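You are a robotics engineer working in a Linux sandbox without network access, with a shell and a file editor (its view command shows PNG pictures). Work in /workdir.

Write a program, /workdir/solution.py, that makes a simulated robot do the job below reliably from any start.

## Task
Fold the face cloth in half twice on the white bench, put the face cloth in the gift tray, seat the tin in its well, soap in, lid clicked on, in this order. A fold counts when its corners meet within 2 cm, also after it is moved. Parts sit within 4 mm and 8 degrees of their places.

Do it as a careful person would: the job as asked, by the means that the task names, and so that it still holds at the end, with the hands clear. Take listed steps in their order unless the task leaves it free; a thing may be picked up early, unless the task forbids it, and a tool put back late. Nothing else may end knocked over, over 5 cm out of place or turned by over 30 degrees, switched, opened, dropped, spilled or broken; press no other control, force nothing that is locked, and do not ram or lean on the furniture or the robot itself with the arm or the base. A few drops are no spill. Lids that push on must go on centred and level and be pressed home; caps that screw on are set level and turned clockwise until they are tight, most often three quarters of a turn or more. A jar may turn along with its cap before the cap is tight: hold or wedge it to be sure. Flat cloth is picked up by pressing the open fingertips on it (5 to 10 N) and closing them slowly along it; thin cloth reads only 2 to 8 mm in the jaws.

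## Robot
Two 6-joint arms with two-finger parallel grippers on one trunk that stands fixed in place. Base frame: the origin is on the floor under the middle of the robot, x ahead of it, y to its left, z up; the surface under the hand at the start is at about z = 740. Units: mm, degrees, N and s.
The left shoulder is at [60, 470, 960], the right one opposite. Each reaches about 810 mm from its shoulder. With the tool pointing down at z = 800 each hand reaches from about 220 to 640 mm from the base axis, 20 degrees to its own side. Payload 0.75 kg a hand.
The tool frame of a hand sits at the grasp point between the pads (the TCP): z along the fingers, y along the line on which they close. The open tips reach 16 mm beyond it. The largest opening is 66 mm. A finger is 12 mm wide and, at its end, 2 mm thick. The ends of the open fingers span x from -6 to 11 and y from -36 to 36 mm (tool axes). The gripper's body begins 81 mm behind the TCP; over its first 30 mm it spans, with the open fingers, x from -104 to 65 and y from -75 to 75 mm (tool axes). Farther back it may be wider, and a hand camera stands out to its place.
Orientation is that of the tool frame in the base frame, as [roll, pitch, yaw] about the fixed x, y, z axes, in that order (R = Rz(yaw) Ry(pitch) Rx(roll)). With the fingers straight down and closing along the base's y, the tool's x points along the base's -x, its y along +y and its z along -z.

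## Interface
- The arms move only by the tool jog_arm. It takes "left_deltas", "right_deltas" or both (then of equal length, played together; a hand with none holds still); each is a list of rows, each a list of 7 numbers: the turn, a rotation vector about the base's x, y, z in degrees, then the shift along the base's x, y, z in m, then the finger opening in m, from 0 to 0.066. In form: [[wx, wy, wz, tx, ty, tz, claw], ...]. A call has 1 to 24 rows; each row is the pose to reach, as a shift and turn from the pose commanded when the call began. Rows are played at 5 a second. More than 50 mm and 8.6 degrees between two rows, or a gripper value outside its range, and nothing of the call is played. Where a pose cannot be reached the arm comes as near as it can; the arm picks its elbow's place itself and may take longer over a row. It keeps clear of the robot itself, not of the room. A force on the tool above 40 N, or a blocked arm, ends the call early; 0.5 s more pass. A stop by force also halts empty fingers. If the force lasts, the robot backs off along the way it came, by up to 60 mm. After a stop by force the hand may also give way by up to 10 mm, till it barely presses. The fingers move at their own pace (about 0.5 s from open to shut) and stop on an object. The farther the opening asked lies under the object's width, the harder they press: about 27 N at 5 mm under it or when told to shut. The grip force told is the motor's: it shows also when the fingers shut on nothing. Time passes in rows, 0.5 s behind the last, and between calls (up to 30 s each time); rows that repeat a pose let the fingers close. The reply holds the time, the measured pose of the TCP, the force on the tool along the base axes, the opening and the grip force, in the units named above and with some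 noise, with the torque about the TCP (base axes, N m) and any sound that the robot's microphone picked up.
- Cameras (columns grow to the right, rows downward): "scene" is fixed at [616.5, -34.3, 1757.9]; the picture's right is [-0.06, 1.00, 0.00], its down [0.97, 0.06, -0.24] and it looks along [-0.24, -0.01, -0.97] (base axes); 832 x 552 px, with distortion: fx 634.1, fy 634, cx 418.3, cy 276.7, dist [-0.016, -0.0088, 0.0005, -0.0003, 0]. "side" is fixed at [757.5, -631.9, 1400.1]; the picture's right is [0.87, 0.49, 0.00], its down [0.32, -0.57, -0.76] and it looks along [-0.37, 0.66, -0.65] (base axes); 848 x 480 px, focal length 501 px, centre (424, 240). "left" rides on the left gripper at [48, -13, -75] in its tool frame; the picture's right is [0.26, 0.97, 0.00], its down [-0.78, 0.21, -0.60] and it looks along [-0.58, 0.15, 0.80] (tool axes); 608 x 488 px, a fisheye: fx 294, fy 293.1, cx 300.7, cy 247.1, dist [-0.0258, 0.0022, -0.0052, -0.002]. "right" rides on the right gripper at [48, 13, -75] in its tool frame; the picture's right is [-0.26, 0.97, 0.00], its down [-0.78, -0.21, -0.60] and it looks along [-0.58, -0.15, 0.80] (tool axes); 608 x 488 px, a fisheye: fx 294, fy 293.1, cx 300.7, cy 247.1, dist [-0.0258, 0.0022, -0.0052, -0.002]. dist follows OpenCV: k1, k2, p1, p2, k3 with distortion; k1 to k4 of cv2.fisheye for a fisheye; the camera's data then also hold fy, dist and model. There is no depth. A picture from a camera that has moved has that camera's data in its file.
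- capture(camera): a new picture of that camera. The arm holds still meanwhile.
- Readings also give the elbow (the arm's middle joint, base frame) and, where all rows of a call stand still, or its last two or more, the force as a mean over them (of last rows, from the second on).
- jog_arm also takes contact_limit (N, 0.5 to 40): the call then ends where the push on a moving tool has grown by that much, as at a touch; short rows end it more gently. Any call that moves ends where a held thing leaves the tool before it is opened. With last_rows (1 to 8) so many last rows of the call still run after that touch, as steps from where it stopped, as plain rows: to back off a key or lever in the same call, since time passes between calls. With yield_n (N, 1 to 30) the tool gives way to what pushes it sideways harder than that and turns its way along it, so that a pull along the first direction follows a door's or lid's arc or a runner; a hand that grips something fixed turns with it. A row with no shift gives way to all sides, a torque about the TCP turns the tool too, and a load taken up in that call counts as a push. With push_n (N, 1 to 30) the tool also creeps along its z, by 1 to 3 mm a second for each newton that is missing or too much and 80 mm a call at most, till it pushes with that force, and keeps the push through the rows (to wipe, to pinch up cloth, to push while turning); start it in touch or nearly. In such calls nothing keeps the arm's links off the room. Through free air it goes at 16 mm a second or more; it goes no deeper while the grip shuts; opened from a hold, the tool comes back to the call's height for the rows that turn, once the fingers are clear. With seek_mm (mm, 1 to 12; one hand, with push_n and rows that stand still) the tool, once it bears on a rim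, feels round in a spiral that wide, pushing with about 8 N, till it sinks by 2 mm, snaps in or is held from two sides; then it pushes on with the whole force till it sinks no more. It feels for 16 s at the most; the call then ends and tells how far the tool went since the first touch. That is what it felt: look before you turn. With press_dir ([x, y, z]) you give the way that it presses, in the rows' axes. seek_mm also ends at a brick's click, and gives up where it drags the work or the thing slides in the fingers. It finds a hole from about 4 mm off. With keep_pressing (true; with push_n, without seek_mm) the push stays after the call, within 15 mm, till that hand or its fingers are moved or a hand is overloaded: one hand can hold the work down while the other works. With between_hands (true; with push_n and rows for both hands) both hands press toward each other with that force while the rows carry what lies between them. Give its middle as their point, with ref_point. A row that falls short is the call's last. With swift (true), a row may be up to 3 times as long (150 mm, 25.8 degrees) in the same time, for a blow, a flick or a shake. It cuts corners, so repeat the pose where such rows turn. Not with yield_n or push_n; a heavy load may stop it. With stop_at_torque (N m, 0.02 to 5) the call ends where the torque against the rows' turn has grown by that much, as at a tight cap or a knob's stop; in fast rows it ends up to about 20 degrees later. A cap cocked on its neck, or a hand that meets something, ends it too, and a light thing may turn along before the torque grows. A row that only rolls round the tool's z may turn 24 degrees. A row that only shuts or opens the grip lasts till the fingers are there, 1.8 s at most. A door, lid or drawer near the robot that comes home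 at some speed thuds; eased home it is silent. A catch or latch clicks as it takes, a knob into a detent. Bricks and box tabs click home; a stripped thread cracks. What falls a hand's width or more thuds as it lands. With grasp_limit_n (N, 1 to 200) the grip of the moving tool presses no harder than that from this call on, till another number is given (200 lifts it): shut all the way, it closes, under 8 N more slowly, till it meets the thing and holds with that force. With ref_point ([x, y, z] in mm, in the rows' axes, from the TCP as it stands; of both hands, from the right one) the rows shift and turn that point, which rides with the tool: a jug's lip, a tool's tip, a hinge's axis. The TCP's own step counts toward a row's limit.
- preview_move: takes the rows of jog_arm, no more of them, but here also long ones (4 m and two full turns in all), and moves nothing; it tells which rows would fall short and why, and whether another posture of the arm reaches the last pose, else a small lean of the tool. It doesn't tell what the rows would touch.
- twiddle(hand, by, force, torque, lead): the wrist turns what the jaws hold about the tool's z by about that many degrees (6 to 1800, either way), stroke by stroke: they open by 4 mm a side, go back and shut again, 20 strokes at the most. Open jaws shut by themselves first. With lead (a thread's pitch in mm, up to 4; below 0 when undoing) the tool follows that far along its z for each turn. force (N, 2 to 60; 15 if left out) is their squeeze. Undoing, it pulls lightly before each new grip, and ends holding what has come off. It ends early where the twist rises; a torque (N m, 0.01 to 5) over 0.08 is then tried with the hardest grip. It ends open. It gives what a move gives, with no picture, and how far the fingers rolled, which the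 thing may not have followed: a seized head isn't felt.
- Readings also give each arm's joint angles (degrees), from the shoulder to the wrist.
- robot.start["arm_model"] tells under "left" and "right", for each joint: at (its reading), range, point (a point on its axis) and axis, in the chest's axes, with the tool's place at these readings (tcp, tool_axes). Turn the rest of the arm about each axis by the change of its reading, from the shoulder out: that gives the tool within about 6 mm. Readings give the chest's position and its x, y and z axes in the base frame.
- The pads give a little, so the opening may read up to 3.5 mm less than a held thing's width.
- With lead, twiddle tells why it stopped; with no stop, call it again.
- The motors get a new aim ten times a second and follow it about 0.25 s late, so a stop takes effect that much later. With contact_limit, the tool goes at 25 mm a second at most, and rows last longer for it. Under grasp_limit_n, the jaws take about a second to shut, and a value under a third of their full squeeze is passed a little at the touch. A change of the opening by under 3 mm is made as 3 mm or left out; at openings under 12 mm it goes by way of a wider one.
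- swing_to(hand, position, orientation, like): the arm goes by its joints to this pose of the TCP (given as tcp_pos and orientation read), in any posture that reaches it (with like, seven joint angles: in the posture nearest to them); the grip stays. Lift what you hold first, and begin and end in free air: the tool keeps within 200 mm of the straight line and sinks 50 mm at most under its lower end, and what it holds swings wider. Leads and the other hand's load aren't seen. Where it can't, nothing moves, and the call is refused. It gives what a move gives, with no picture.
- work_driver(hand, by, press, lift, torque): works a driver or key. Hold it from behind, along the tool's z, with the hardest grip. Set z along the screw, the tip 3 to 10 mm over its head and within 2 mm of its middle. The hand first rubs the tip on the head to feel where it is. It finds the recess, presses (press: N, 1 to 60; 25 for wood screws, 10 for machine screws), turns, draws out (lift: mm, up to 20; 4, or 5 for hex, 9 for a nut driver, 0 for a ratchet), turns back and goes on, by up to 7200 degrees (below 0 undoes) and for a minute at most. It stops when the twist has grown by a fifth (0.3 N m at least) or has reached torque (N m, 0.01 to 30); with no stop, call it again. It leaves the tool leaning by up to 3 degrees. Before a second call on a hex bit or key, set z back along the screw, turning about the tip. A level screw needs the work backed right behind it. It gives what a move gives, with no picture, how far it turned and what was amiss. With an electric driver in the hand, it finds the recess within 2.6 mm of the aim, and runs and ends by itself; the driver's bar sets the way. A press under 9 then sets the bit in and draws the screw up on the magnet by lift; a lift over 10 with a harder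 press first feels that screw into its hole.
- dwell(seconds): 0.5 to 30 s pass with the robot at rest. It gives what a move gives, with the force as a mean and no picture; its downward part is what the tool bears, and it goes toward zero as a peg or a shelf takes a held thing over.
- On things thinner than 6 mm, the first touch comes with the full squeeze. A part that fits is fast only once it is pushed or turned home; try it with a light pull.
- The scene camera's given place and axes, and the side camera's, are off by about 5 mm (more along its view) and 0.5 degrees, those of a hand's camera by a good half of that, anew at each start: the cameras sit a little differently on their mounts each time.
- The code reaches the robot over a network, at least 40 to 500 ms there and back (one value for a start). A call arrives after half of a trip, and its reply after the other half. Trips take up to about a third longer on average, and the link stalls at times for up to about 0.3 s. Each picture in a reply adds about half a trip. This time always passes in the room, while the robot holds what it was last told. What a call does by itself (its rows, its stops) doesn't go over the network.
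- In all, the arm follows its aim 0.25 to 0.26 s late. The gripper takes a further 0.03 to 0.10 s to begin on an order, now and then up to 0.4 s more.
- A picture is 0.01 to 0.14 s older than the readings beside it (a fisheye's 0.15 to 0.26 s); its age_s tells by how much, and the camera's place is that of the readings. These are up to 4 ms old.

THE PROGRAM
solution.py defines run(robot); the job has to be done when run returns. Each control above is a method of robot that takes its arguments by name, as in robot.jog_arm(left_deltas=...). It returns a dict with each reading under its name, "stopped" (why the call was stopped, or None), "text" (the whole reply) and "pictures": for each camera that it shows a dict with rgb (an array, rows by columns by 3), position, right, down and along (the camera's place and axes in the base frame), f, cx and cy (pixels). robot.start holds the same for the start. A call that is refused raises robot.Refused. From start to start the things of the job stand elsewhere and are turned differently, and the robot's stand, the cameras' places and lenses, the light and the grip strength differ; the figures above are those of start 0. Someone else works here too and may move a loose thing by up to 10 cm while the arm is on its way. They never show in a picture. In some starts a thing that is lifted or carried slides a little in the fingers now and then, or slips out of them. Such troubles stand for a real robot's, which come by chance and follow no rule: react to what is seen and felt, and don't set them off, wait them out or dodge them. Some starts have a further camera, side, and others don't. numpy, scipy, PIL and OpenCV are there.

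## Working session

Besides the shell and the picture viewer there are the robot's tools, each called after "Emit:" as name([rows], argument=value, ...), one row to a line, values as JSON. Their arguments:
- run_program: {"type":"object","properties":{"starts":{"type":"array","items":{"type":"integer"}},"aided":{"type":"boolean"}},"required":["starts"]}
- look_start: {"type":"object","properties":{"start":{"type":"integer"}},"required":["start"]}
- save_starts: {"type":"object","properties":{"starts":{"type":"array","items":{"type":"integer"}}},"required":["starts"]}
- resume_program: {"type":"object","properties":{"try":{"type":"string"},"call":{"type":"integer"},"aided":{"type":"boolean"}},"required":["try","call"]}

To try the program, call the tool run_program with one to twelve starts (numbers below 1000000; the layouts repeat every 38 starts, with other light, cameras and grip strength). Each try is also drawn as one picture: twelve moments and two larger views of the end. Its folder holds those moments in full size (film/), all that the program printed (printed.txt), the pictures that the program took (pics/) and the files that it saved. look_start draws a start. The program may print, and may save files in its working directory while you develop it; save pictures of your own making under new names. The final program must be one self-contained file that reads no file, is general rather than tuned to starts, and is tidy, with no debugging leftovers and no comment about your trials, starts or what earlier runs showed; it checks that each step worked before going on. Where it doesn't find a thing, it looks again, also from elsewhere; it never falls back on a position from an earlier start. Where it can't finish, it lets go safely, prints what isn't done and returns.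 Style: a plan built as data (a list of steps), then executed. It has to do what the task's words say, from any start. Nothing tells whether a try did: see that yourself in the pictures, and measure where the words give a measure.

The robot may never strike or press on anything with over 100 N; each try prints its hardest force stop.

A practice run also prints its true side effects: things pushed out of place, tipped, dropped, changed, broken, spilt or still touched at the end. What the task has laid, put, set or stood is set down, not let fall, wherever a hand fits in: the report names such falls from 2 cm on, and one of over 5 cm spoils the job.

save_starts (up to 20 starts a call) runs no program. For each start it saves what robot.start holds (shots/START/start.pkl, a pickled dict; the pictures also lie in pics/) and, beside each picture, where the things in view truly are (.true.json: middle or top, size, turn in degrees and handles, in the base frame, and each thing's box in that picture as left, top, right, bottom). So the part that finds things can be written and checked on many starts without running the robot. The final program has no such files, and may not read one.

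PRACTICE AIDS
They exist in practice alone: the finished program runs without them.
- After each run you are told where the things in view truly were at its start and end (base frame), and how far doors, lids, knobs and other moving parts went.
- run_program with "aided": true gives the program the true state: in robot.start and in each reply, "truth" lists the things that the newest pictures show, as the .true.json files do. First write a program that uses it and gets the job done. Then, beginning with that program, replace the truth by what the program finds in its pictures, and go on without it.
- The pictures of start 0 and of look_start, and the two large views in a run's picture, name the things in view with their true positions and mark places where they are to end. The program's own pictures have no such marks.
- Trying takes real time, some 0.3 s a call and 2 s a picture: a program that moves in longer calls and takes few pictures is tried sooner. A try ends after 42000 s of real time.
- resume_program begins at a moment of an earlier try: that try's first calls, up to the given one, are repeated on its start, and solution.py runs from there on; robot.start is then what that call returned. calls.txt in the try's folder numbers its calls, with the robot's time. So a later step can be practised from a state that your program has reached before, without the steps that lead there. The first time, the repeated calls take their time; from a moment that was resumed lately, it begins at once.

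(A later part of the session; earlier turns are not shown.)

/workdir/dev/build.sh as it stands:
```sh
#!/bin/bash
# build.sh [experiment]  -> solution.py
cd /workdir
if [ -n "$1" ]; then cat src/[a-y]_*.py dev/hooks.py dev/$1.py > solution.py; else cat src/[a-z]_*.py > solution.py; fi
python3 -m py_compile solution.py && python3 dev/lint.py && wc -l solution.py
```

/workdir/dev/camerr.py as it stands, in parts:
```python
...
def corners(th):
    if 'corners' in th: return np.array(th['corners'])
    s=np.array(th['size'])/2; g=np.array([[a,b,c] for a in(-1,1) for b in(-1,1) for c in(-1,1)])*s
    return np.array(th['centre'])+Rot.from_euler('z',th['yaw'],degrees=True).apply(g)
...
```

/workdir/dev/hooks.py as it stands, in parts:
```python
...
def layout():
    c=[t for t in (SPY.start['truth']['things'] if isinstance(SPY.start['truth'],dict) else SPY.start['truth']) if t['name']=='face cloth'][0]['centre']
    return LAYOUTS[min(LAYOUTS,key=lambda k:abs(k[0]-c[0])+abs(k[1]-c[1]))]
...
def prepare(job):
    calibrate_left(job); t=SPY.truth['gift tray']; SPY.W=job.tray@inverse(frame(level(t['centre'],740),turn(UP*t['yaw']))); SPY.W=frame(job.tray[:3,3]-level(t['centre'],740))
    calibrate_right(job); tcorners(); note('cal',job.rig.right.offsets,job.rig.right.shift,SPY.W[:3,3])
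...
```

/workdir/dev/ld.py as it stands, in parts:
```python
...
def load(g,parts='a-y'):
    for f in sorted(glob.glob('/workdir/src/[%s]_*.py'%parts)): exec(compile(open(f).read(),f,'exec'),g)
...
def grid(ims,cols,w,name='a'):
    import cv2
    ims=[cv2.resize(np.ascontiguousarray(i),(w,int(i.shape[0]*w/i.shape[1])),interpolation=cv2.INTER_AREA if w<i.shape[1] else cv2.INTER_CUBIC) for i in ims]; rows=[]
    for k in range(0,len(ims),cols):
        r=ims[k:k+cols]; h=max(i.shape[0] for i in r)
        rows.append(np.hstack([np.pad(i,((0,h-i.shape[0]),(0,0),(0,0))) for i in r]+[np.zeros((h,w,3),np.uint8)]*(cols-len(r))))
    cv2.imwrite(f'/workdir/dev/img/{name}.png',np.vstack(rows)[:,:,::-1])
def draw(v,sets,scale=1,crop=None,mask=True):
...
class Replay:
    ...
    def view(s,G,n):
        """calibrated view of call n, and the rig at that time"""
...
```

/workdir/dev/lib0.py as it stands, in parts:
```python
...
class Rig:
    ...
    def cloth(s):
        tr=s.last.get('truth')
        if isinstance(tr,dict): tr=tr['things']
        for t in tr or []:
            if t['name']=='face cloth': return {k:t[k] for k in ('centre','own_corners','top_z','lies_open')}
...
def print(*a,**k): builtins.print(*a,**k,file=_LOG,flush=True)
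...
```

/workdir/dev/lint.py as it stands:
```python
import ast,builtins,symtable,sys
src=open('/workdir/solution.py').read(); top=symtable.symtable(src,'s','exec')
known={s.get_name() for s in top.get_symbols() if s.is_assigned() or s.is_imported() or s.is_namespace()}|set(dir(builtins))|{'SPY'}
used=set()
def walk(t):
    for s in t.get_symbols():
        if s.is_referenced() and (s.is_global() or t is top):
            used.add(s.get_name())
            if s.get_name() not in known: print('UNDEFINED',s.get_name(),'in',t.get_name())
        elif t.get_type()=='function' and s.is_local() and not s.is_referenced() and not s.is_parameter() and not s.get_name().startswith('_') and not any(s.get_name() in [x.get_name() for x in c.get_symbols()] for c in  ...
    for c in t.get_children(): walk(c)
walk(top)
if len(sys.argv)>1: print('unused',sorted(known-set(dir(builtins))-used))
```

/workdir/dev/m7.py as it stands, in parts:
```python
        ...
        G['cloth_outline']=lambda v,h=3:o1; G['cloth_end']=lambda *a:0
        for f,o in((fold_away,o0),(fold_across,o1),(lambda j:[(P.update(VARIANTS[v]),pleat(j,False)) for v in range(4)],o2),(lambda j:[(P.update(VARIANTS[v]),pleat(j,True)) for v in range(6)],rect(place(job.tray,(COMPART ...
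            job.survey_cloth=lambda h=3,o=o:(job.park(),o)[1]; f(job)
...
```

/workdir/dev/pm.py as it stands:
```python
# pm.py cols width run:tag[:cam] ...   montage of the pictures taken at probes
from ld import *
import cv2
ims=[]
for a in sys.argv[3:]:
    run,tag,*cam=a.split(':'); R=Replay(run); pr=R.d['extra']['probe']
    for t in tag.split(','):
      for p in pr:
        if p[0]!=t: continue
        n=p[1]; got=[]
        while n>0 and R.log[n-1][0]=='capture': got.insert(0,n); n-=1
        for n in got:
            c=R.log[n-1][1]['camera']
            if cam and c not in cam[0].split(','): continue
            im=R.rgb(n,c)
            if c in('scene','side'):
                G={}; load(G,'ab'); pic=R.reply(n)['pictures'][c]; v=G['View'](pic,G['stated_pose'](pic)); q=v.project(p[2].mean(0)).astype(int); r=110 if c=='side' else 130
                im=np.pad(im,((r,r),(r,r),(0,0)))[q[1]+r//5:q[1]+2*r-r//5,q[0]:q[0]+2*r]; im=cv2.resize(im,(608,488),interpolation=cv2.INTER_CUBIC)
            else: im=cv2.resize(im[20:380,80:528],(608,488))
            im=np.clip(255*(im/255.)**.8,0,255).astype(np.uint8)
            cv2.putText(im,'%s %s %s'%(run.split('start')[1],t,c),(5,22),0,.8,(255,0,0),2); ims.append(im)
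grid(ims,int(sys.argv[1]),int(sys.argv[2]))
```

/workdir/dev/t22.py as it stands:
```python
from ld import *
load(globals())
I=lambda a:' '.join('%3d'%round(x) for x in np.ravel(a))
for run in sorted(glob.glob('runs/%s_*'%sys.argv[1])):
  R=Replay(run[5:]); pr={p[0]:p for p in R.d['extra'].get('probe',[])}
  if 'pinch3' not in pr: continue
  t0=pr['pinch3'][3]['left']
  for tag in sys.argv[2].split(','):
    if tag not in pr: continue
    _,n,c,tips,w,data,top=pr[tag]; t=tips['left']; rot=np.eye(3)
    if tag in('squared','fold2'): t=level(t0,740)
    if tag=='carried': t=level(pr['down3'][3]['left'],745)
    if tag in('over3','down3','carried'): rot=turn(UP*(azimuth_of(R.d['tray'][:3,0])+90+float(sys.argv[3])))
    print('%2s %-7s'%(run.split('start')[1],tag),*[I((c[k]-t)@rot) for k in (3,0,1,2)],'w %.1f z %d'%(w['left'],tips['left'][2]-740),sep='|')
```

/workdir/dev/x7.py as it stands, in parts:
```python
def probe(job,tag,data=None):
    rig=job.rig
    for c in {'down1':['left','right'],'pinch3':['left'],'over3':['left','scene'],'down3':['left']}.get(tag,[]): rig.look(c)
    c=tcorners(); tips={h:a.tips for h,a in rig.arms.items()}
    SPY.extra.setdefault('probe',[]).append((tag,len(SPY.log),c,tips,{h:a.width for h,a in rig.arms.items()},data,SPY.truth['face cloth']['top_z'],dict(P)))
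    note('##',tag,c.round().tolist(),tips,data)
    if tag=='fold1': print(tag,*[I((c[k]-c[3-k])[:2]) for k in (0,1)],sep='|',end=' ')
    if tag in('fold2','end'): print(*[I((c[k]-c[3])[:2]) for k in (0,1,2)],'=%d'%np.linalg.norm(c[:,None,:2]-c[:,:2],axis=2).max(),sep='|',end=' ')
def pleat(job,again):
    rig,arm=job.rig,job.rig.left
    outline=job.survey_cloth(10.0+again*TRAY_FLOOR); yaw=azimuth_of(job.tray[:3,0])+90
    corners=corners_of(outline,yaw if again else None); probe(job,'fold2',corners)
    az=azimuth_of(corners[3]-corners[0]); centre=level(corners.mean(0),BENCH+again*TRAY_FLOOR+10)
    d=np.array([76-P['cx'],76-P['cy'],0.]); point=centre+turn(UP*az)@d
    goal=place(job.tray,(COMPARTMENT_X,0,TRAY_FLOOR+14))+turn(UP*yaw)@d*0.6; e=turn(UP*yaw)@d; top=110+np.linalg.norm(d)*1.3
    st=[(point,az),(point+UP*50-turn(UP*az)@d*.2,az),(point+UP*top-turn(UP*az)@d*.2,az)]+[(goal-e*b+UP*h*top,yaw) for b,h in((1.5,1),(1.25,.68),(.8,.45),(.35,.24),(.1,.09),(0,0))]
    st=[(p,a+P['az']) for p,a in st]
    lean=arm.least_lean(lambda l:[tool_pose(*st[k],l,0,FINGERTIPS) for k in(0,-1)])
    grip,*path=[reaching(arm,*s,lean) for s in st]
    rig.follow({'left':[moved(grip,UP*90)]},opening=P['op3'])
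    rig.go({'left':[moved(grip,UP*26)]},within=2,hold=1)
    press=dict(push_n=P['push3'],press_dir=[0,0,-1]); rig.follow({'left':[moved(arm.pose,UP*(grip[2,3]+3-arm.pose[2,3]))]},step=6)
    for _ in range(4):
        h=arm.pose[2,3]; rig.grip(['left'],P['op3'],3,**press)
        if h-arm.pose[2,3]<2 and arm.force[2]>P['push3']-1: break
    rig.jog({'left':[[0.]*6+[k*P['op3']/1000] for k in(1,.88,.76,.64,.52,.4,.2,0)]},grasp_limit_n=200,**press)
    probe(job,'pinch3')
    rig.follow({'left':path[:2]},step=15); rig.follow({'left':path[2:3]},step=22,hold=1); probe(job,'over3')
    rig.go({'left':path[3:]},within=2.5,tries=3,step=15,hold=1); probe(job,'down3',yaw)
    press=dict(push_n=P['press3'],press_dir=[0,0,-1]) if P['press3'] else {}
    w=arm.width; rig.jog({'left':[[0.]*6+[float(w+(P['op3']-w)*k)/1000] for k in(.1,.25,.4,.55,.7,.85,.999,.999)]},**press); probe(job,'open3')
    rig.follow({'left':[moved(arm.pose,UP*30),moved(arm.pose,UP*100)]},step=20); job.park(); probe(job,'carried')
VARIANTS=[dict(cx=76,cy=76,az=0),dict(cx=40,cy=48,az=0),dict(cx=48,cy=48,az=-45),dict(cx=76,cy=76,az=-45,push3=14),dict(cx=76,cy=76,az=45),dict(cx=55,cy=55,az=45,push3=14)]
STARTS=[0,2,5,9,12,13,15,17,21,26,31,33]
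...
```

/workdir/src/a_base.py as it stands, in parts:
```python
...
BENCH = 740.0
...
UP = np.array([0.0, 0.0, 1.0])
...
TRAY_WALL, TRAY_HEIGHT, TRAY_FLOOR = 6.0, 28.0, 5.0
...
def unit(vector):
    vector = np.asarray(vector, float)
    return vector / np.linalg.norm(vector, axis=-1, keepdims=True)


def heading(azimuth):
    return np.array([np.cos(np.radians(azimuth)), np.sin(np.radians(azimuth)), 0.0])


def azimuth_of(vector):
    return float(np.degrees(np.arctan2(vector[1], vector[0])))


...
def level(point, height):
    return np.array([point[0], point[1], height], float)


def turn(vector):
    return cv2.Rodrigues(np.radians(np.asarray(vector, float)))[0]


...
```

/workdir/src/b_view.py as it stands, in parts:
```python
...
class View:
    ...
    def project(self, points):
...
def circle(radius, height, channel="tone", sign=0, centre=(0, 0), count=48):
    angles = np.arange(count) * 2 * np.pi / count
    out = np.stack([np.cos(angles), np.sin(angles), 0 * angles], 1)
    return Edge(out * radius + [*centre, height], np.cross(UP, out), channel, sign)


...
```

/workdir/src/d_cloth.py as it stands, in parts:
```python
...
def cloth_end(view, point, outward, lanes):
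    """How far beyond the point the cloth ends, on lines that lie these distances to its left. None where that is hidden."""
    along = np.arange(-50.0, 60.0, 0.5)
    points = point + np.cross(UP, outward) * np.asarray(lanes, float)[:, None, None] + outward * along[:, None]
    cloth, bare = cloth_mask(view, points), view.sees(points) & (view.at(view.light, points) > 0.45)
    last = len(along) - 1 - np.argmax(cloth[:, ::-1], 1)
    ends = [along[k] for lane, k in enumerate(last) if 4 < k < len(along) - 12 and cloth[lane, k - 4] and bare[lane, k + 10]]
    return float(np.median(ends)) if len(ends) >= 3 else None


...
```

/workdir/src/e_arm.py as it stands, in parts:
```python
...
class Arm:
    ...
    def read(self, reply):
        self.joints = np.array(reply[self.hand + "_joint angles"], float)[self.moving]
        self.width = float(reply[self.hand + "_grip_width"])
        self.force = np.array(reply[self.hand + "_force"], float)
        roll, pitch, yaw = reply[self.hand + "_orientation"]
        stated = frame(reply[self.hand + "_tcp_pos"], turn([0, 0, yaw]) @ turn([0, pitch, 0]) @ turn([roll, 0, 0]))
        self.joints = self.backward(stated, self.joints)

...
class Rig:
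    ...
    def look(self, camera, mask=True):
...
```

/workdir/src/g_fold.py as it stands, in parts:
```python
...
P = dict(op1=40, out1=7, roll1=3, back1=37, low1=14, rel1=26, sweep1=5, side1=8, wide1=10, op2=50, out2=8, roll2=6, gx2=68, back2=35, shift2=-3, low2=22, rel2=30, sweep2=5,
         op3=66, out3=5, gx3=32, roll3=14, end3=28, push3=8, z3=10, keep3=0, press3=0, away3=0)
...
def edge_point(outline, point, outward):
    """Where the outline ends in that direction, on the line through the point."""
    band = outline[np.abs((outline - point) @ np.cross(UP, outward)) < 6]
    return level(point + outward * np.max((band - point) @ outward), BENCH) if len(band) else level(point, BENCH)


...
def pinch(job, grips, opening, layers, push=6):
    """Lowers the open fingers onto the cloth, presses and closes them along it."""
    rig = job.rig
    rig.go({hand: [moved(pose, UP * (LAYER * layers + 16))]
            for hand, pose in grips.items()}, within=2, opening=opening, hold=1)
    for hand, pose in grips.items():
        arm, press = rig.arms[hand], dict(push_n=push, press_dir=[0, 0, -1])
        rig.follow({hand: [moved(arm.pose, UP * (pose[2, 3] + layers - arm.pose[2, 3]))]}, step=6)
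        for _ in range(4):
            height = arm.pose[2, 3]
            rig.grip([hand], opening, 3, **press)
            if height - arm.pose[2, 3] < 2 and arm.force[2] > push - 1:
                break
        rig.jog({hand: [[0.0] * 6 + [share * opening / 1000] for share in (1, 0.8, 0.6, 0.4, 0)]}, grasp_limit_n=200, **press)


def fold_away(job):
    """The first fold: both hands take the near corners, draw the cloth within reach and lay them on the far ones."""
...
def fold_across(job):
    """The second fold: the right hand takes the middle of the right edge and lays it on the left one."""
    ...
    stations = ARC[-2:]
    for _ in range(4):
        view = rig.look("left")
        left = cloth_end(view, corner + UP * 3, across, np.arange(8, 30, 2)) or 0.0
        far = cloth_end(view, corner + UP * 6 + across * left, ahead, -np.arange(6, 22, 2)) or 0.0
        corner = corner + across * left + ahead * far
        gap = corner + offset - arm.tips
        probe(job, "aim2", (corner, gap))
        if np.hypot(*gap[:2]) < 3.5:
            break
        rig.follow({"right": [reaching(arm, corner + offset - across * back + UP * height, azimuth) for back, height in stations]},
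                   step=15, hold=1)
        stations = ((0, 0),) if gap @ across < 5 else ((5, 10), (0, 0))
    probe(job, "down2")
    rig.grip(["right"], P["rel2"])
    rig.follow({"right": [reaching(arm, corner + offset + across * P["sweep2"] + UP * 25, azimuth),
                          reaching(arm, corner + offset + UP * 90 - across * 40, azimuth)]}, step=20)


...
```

```bash
cd /workdir; cat > dev/t31.py <<'E'
from ld import *
load(globals())
I=lambda a:' '.join('%3d'%round(x) for x in np.ravel(a))
ims=[]
for run in sys.argv[1:]:
  R=Replay(run); pr=R.d['extra']['probe']; A=[p for p in pr if p[0]=='aim2']
  print(run,*[I((p[5][0]-p[2][3])[:2])+' g'+I(p[5][1]) for p in A],sep='|')
  for p in A[:2]:
    v,rig=R.view(globals(),p[1]); im=draw(v,[],scale=2,mask=False)
    for q,col in zip([*p[2],p[5][0]+UP*3],[(255,255,0),(255,0,255),(0,0,255),(255,0,0),(0,255,0)]): cv2.circle(im,tuple((v.project(q)*2).astype(int).tolist()),4,col,1)
    c=(v.project(p[2][3]+[-40,-25,10])*2).astype(int); ims.append(im[max(c[1]-160,0):c[1]+160,max(c[0]-200,0):c[0]+200])
grid(ims,4,340)
E
python3 dev/t31.py 016_start26 016_start33 016_start2 016_start5
```

```text
016_start26| -6  24 g  0  32 -36| -7  22 g -2   1   4
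016_start33| -6  25 g -3  32 -35| -6  21 g -1   1   5
016_start2| -3  -3 g  4   9 -36| -2  -3 g  0   0   3
016_start5|-12  21 g -3  31 -38| -2  19 g  8   2   4| -1  19 g 12  -1   3| -1  20 g  7  -2   6
```

View /workdir/dev/img/a.png

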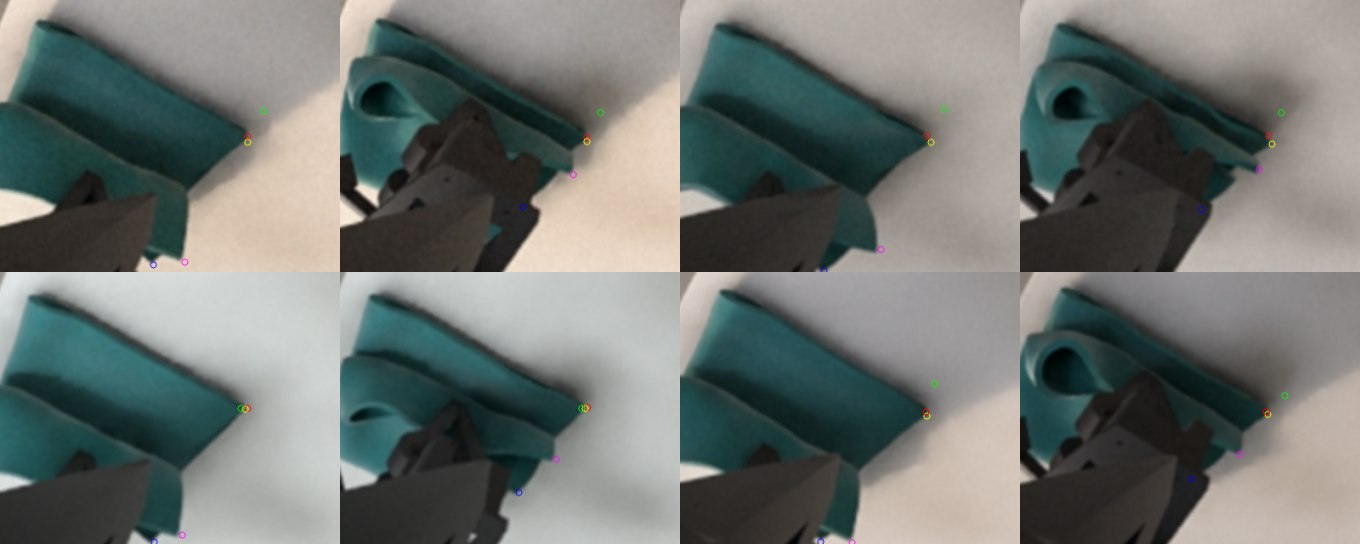

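```bash
cd /workdir; python3 dev/pm.py 4 340 016_start2:pinch3:left 016_start13:pinch3:left 016_start26:pinch3:left 016_start0:pinch3:left; python3 dev/t22.py 016 pinch3 0 | head -0; cat > dev/t32.py <<'E'
from ld import *
load(globals())
I=lambda a:' '.join('%3d'%round(x) for x in np.ravel(a))
for run in sys.argv[2:]:
  R=Replay(run); pr=R.d['extra']['probe']; i=[i for i,p in enumerate(pr) if p[0]=='fold2'][int(sys.argv[1])]; rot=turn(UP*(azimuth_of(R.d['tray'][:3,0])+90))
  r0=rot if int(sys.argv[1]) else turn(UP*azimuth_of(pr[i][5][3]-pr[i][5][0]))
  for j,p in enumerate(pr[i:i+7]):
    if j==5: continue
    t=pr[i+1][3]['left'] if j==0 else pr[i+3][3]['left'] if j>=4 else p[3]['left']
    print(run[9:],'%-6s'%p[0],*[I((p[2][k]-t)@(r0 if j<3 else rot)) for k in (3,0,1,2)],'%.1f'%p[4]['left'],sep='|')
E
python3 dev/t32.py 0 016_start2 016_start13 016_start26
```

```text
2|fold2 | 40  51 -12| 37  55  -6| 38  58   0| 40  46   9|49.9
2|pinch3| 42  29 -12| 39  34  -6| 38  36   0| 37  28   9|15.2
2|over3 | 44  11 -37| 44  17 -27| 44  18 -18| 39  18   2|14.1
2|down3 | 37  33 -18| 40  30 -14| 40  28  -7| 37  23   5|13.9
2|open3 | 31  49 -18| 36  47 -10| 35  48  -5| 33  39   4|65.1
2|fold2 | 29  49 -18| 33  47 -13| 33  48  -7| 34  39  -1|66.0
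13|fold2 | 43  27 -11| 42  34  -5| 35  55  -7| 35  46  10|50.4
13|pinch3| 44  10  -5| 42  15  -5| 29  29 -11| 31  23  -2|21.6
13|over3 | 45  -1  -7| 43   5  -6| 35  15 -22| 34  14  -3|17.2
13|down3 | 43   9  -6| 41  14  -3| 23  28  -7| 30  20  -1|17.2
13|open3 | 41  10  -7| 43  16   2| 39  37  -7| 35  30  14|65.4
13|fold2 | 39   7  -6| 43  19  -7| 37  42 -16| 38  36   2|66.0
26|fold2 | 38  31  -8| 37  34  -3| 34  54  -2| 36  44  11|50.2
26|pinch3| 40   2  -6| 39   6  -1| 37  23  -8| 35  16   4|19.4
26|over3 | 37   2 -11| 37   6  -5| 35  20 -18| 31  18   0|16.5
26|down3 | 37   3 -11| 36   7  -4| 33  23 -15| 31  19   0|16.5
26|open3 | 31  -6 -10| 42  11  -7| 43  36 -17| 39  26  -2|65.9
26|fold2 | 39  19 -17| 45  26 -13| 42  52 -17| 40  40  -9|65.9Traceback (most recent call last):
  File "/workdir/dev/t22.py", line 10, in <module>
    _,n,c,tips,w,data,top=pr[tag]; t=tips['left']; rot=np.eye(3)
    ^^^^^^^^^^^^^^^^^^^^^
ValueError: too many values to unpack (expected 7)
```

View /workdir/dev/img/a.png

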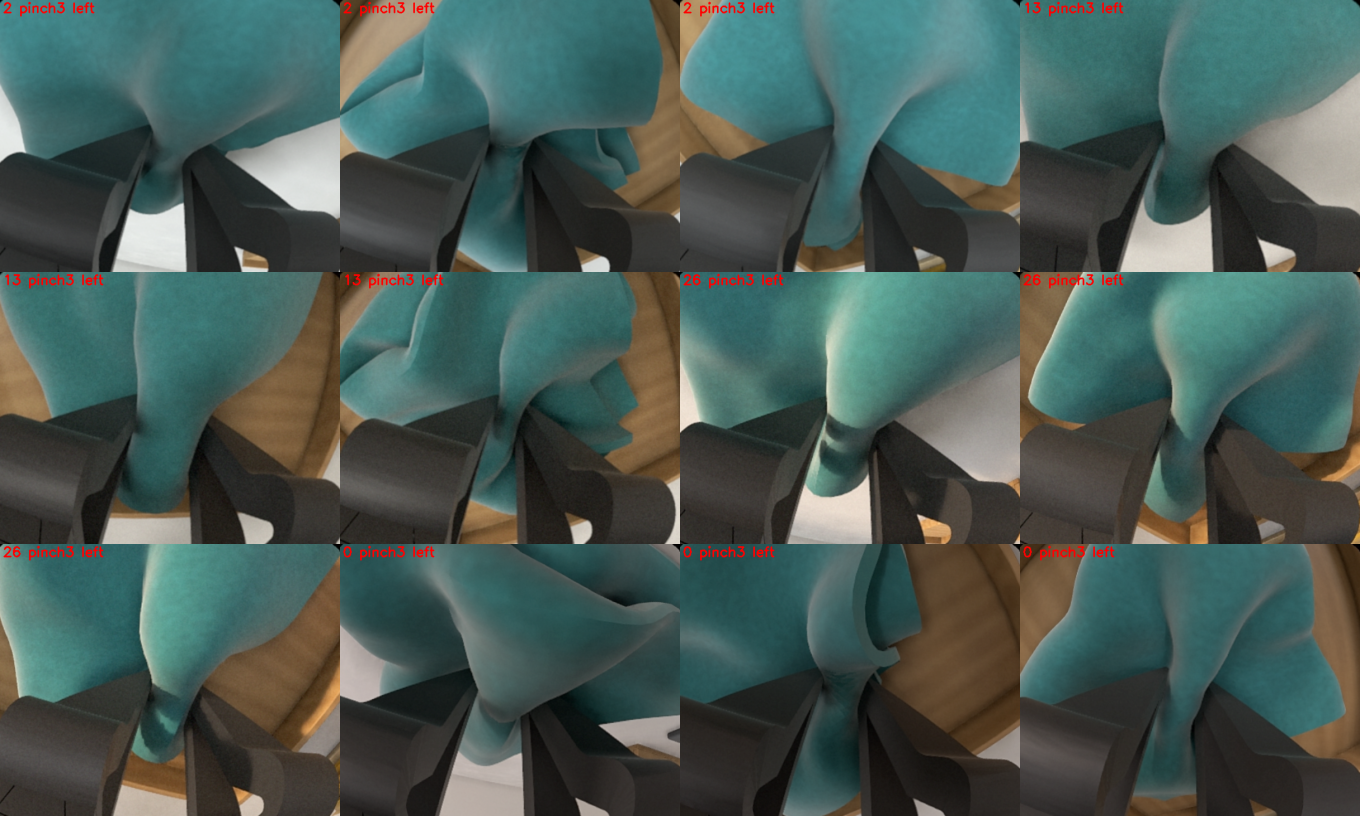

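```bash
cd /workdir
python3 - <<'E'
s=open('src/d_cloth.py').read()
s=s.replace('''    ends = [along[k] for lane, k in enumerate(last) if 4 < k < len(along) - 12 and cloth[lane, k - 4] and bare[lane, k + 10]]
''','''    ends = [along[k] for lane, k in enumerate(last) if k > 4 and cloth[lane, k - 4] and bare[lane, k + 8:k + 32].any()]
''')
open('src/d_cloth.py','w').write(s)
s=open('src/g_fold.py').read()
s=s.replace('''        if np.hypot(*gap[:2]) < 3.5:
            break
''','''        if gap @ across < 4.5 and gap[2] > -15:
            break
''').replace('''        stations = ((0, 0),) if gap @ across < 5 else ((5, 10), (0, 0))
''','''        stations = ((0, 0),)
''').replace('''    for _ in range(4):
        view = rig.look("left")''','''    for _ in range(3):
        view = rig.look("left")''')
open('src/g_fold.py','w').write(s)
s=open('dev/x7.py').read()
s=s.replace("""centre=level(corners.mean(0),BENCH+again*TRAY_FLOOR+10)
    d=np.array([76-P['cx'],76-P['cy'],0.]); point=centre+turn(UP*az)@d""","""A,B=heading(az),heading(az+90)
    d=np.array([76-P['cx'],76-P['cy'],0.])
    if P['az']==0: point=edge_point(outline,corners[3]-A*P['cx'],B)-B*P['cy']
    else: point=edge_point(outline,corners[3]-B*P['cy'],A)-A*P['cx']
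    point=level(point,BENCH+again*TRAY_FLOOR+10)""")
s=s.replace("for b,h in((1.5,1),(1.25,.68),(.8,.45),(.35,.24),(.1,.09),(0,0))]","for b,h in(((1.5,1),(1.25,.68),(.8,.45),(.35,.24),(.1,.09),(0,0)),((1.5,1),(1.1,.7),(.45,.48),(0,.3),(0,.12),(0,0)))[P['late']]]")
s=s.replace("for k in(0,-1)])","for k in(0,-1)],(32 if P['az']==0 else 18)*again)")
s=s.replace("""[[0.]*6+[k*P['op3']/1000] for k in(1,.88,.76,.64,.52,.4,.2,0)]""","""[[0.]*3+[*map(float,-B*P['keep']*min(1-k,.75)*.033),k*P['op3']/1000] for k in(1,.88,.76,.64,.52,.4,.2,0)]""")
s=s.replace("'over3':['left','scene'],'down3':['left']","'down3':['left']").replace("'down1':['left','right'],","")
s=s[:s.index('VARIANTS=')]+'''VARIANTS=[dict(),dict(cy=41),dict(push3=14),dict(cx=30,cy=44,push3=12,late=1),dict(az=-90,cx=46,cy=40,push3=10),dict(cy=44,push3=10,keep=1,late=1)]
STARTS=[0,2,5,9,12,13,15,17,21,26,31,33]
def experiment(job):
    k=STARTS.index(layout()); P.update(press3=5,cx=40,cy=48,az=0,late=0,keep=0); base=dict(P)
    prepare(job); fold_away(job); fold_across(job)
    for cycle in range(3):
        v=(k+2*cycle+(k>5)*(cycle>0))%6; P.update(base); P.update(VARIANTS[v],variant=v); pleat(job,cycle>0)
    job.rig.look('scene'); probe(job,'end')
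'''
open('dev/x8.py','w').write(s)
s=open('dev/m7.py').read().replace("P.update(VARIANTS[v])","P.update(press3=5,cx=40,cy=48,az=0,late=0,keep=0),P.update(VARIANTS[v])").replace("range(4)","range(6)")
open('dev/m8.py','w').write(s)
E
dev/build.sh x8 && python3 dev/m8.py 0 2 5 9 12 13 15 17 21 26 31 33; cat > dev/t33.py <<'E'
from ld import *
load(globals())
I=lambda a:' '.join('%3d'%round(x) for x in np.ravel(a))
for run in sorted(glob.glob('runs/%s_*'%sys.argv[1])):
  R=Replay(run[5:]); pr=R.d['extra']['probe']; f=[p for p in pr if p[0]=='fold1'][0][5]; ac=unit(f[3]-f[2]); ah=np.cross(ac,UP); corner=level(f[3],740); o=[]
  for p in [p for p in pr if p[0]=='aim2'][:2]:
    v,_=R.view(globals(),p[1]); l=cloth_end(v,corner+UP*3,ac,np.arange(8,30,2)); fa=cloth_end(v,corner+UP*6+ac*(l or 0),ah,-np.arange(6,22,2))
    o+=[str((l is None,fa is None)) if None in(l,fa) else I((corner+ac*l+ah*fa-p[2][3])[:2]),'c0'+I((p[2][0]-p[2][3])[:2])]
  print(run[14:],*o,sep='|')
E
python3 dev/t33.py 016
```

```text
1122 solution.py
0:270,20 [(152, 'left', 0, 1, -1, 71, [419.0, -41.0, 761.0])] 2:276,20 [(152, 'left', 0, 1, -1, 70, [425.0, -41.0, 761.0])] 
 5 ['v/m8.py", line 19, in <lambda>', 'line 1100, in pleat'] Trouble: out of the left hand's reach
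9:230,20 [(152, 'left', 0, 1, -1, 72, [419.0, -41.0, 761.0])] 12:268,20 [(152, 'left', 0, 1, -1, 71, [419.0, -41.0, 761.0])] 13:222,20 [(152, 'left', 0, 1, -1, 72, [419.0, -41.0, 761.0])] 15:274,10 [(152, 'left', 0, 1, -2, 68, [422.0, -46.0, 761.0])] 
 17 ['v/m8.py", line 19, in <lambda>', 'line 1101, in pleat'] Trouble: out of the left hand's reach

 21 ['v/m8.py", line 19, in <lambda>', 'line 1101, in pleat'] Trouble: out of the left hand's reach
26:274,20 [(152, 'left', 0, 1, -1, 71, [423.0, -41.0, 761.0])] 31:232,20 [(152, 'left', 0, 1, -1, 71, [419.0, -41.0, 761.0])] 33:268,20 [(152, 'left', 0, 1, -1, 71, [419.0, -41.0, 761.0])] 0|  1  -3|c0 -1   2|  2  -2|c0 -1   2
12|  0   0|c0 -1   4|  1   0|c0 -2   4
13| -1   0|c0 -3   7|  0   1|c0 -2   7
15| -1  -2|c0 -2   4|(True, False)|c0 -1   4
17| -2   2|c0 -1   7| -1   4|c0  0   8
2| -3  -2|c0 -4   5| -3  -2|c0 -4   5
21| -2   3|c0 -4  10| -1   4|c0 -3  10
26| -2   2|c0 -1   4| -1   1|c0 -1   3
31|  2  -3|c0  0   3|  3  -3|c0  0   3
33|  1  -3|c0  1   6|  3  -3|c0  1   5
5| -1   1|c0 -2   5|  0   2|c0 -2   5
9| -3   0|c0 -7   6| -1   1|c0 -7   6
```

```bash
cd /workdir; python3 - <<'E'
s=open('dev/x8.py').read()
s=s.replace("pleat(job,cycle>0)\n","""
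        try: pleat(job,cycle>0)
        except Trouble as e:
            print(e); P.update(base); P.update(VARIANTS[4],variant=4); SPY.extra['probe'].pop(); pleat(job,cycle>0)
""").replace("variant=v); \n","variant=v)\n")
s=s.replace("STARTS=[0,2,5,9,12,13,15,17,21,26,31,33]","STARTS=[0,2,9,12,5,13,15,26,31,33,21,17]")
open('dev/x8.py','w').write(s)
E
dev/build.sh x8; tail -12 solution.py
```

```text
1125 solution.py
    rig.follow({'left':[moved(arm.pose,UP*30),moved(arm.pose,UP*100)]},step=20); job.park(); probe(job,'carried')
VARIANTS=[dict(),dict(cy=41),dict(push3=14),dict(cx=30,cy=44,push3=12,late=1),dict(az=-90,cx=46,cy=40,push3=10),dict(cy=44,push3=10,keep=1,late=1)]
STARTS=[0,2,9,12,5,13,15,26,31,33,21,17]
def experiment(job):
    k=STARTS.index(layout()); P.update(press3=5,cx=40,cy=48,az=0,late=0,keep=0); base=dict(P)
    prepare(job); fold_away(job); fold_across(job)
    for cycle in range(3):
        v=(k+2*cycle+(k>5)*(cycle>0))%6; P.update(base); P.update(VARIANTS[v],variant=v)
        try: pleat(job,cycle>0)
        except Trouble as e:
            print(e); P.update(base); P.update(VARIANTS[4],variant=4); SPY.extra['probe'].pop(); pleat(job,cycle>0)
    job.rig.look('scene'); probe(job,'end')
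```

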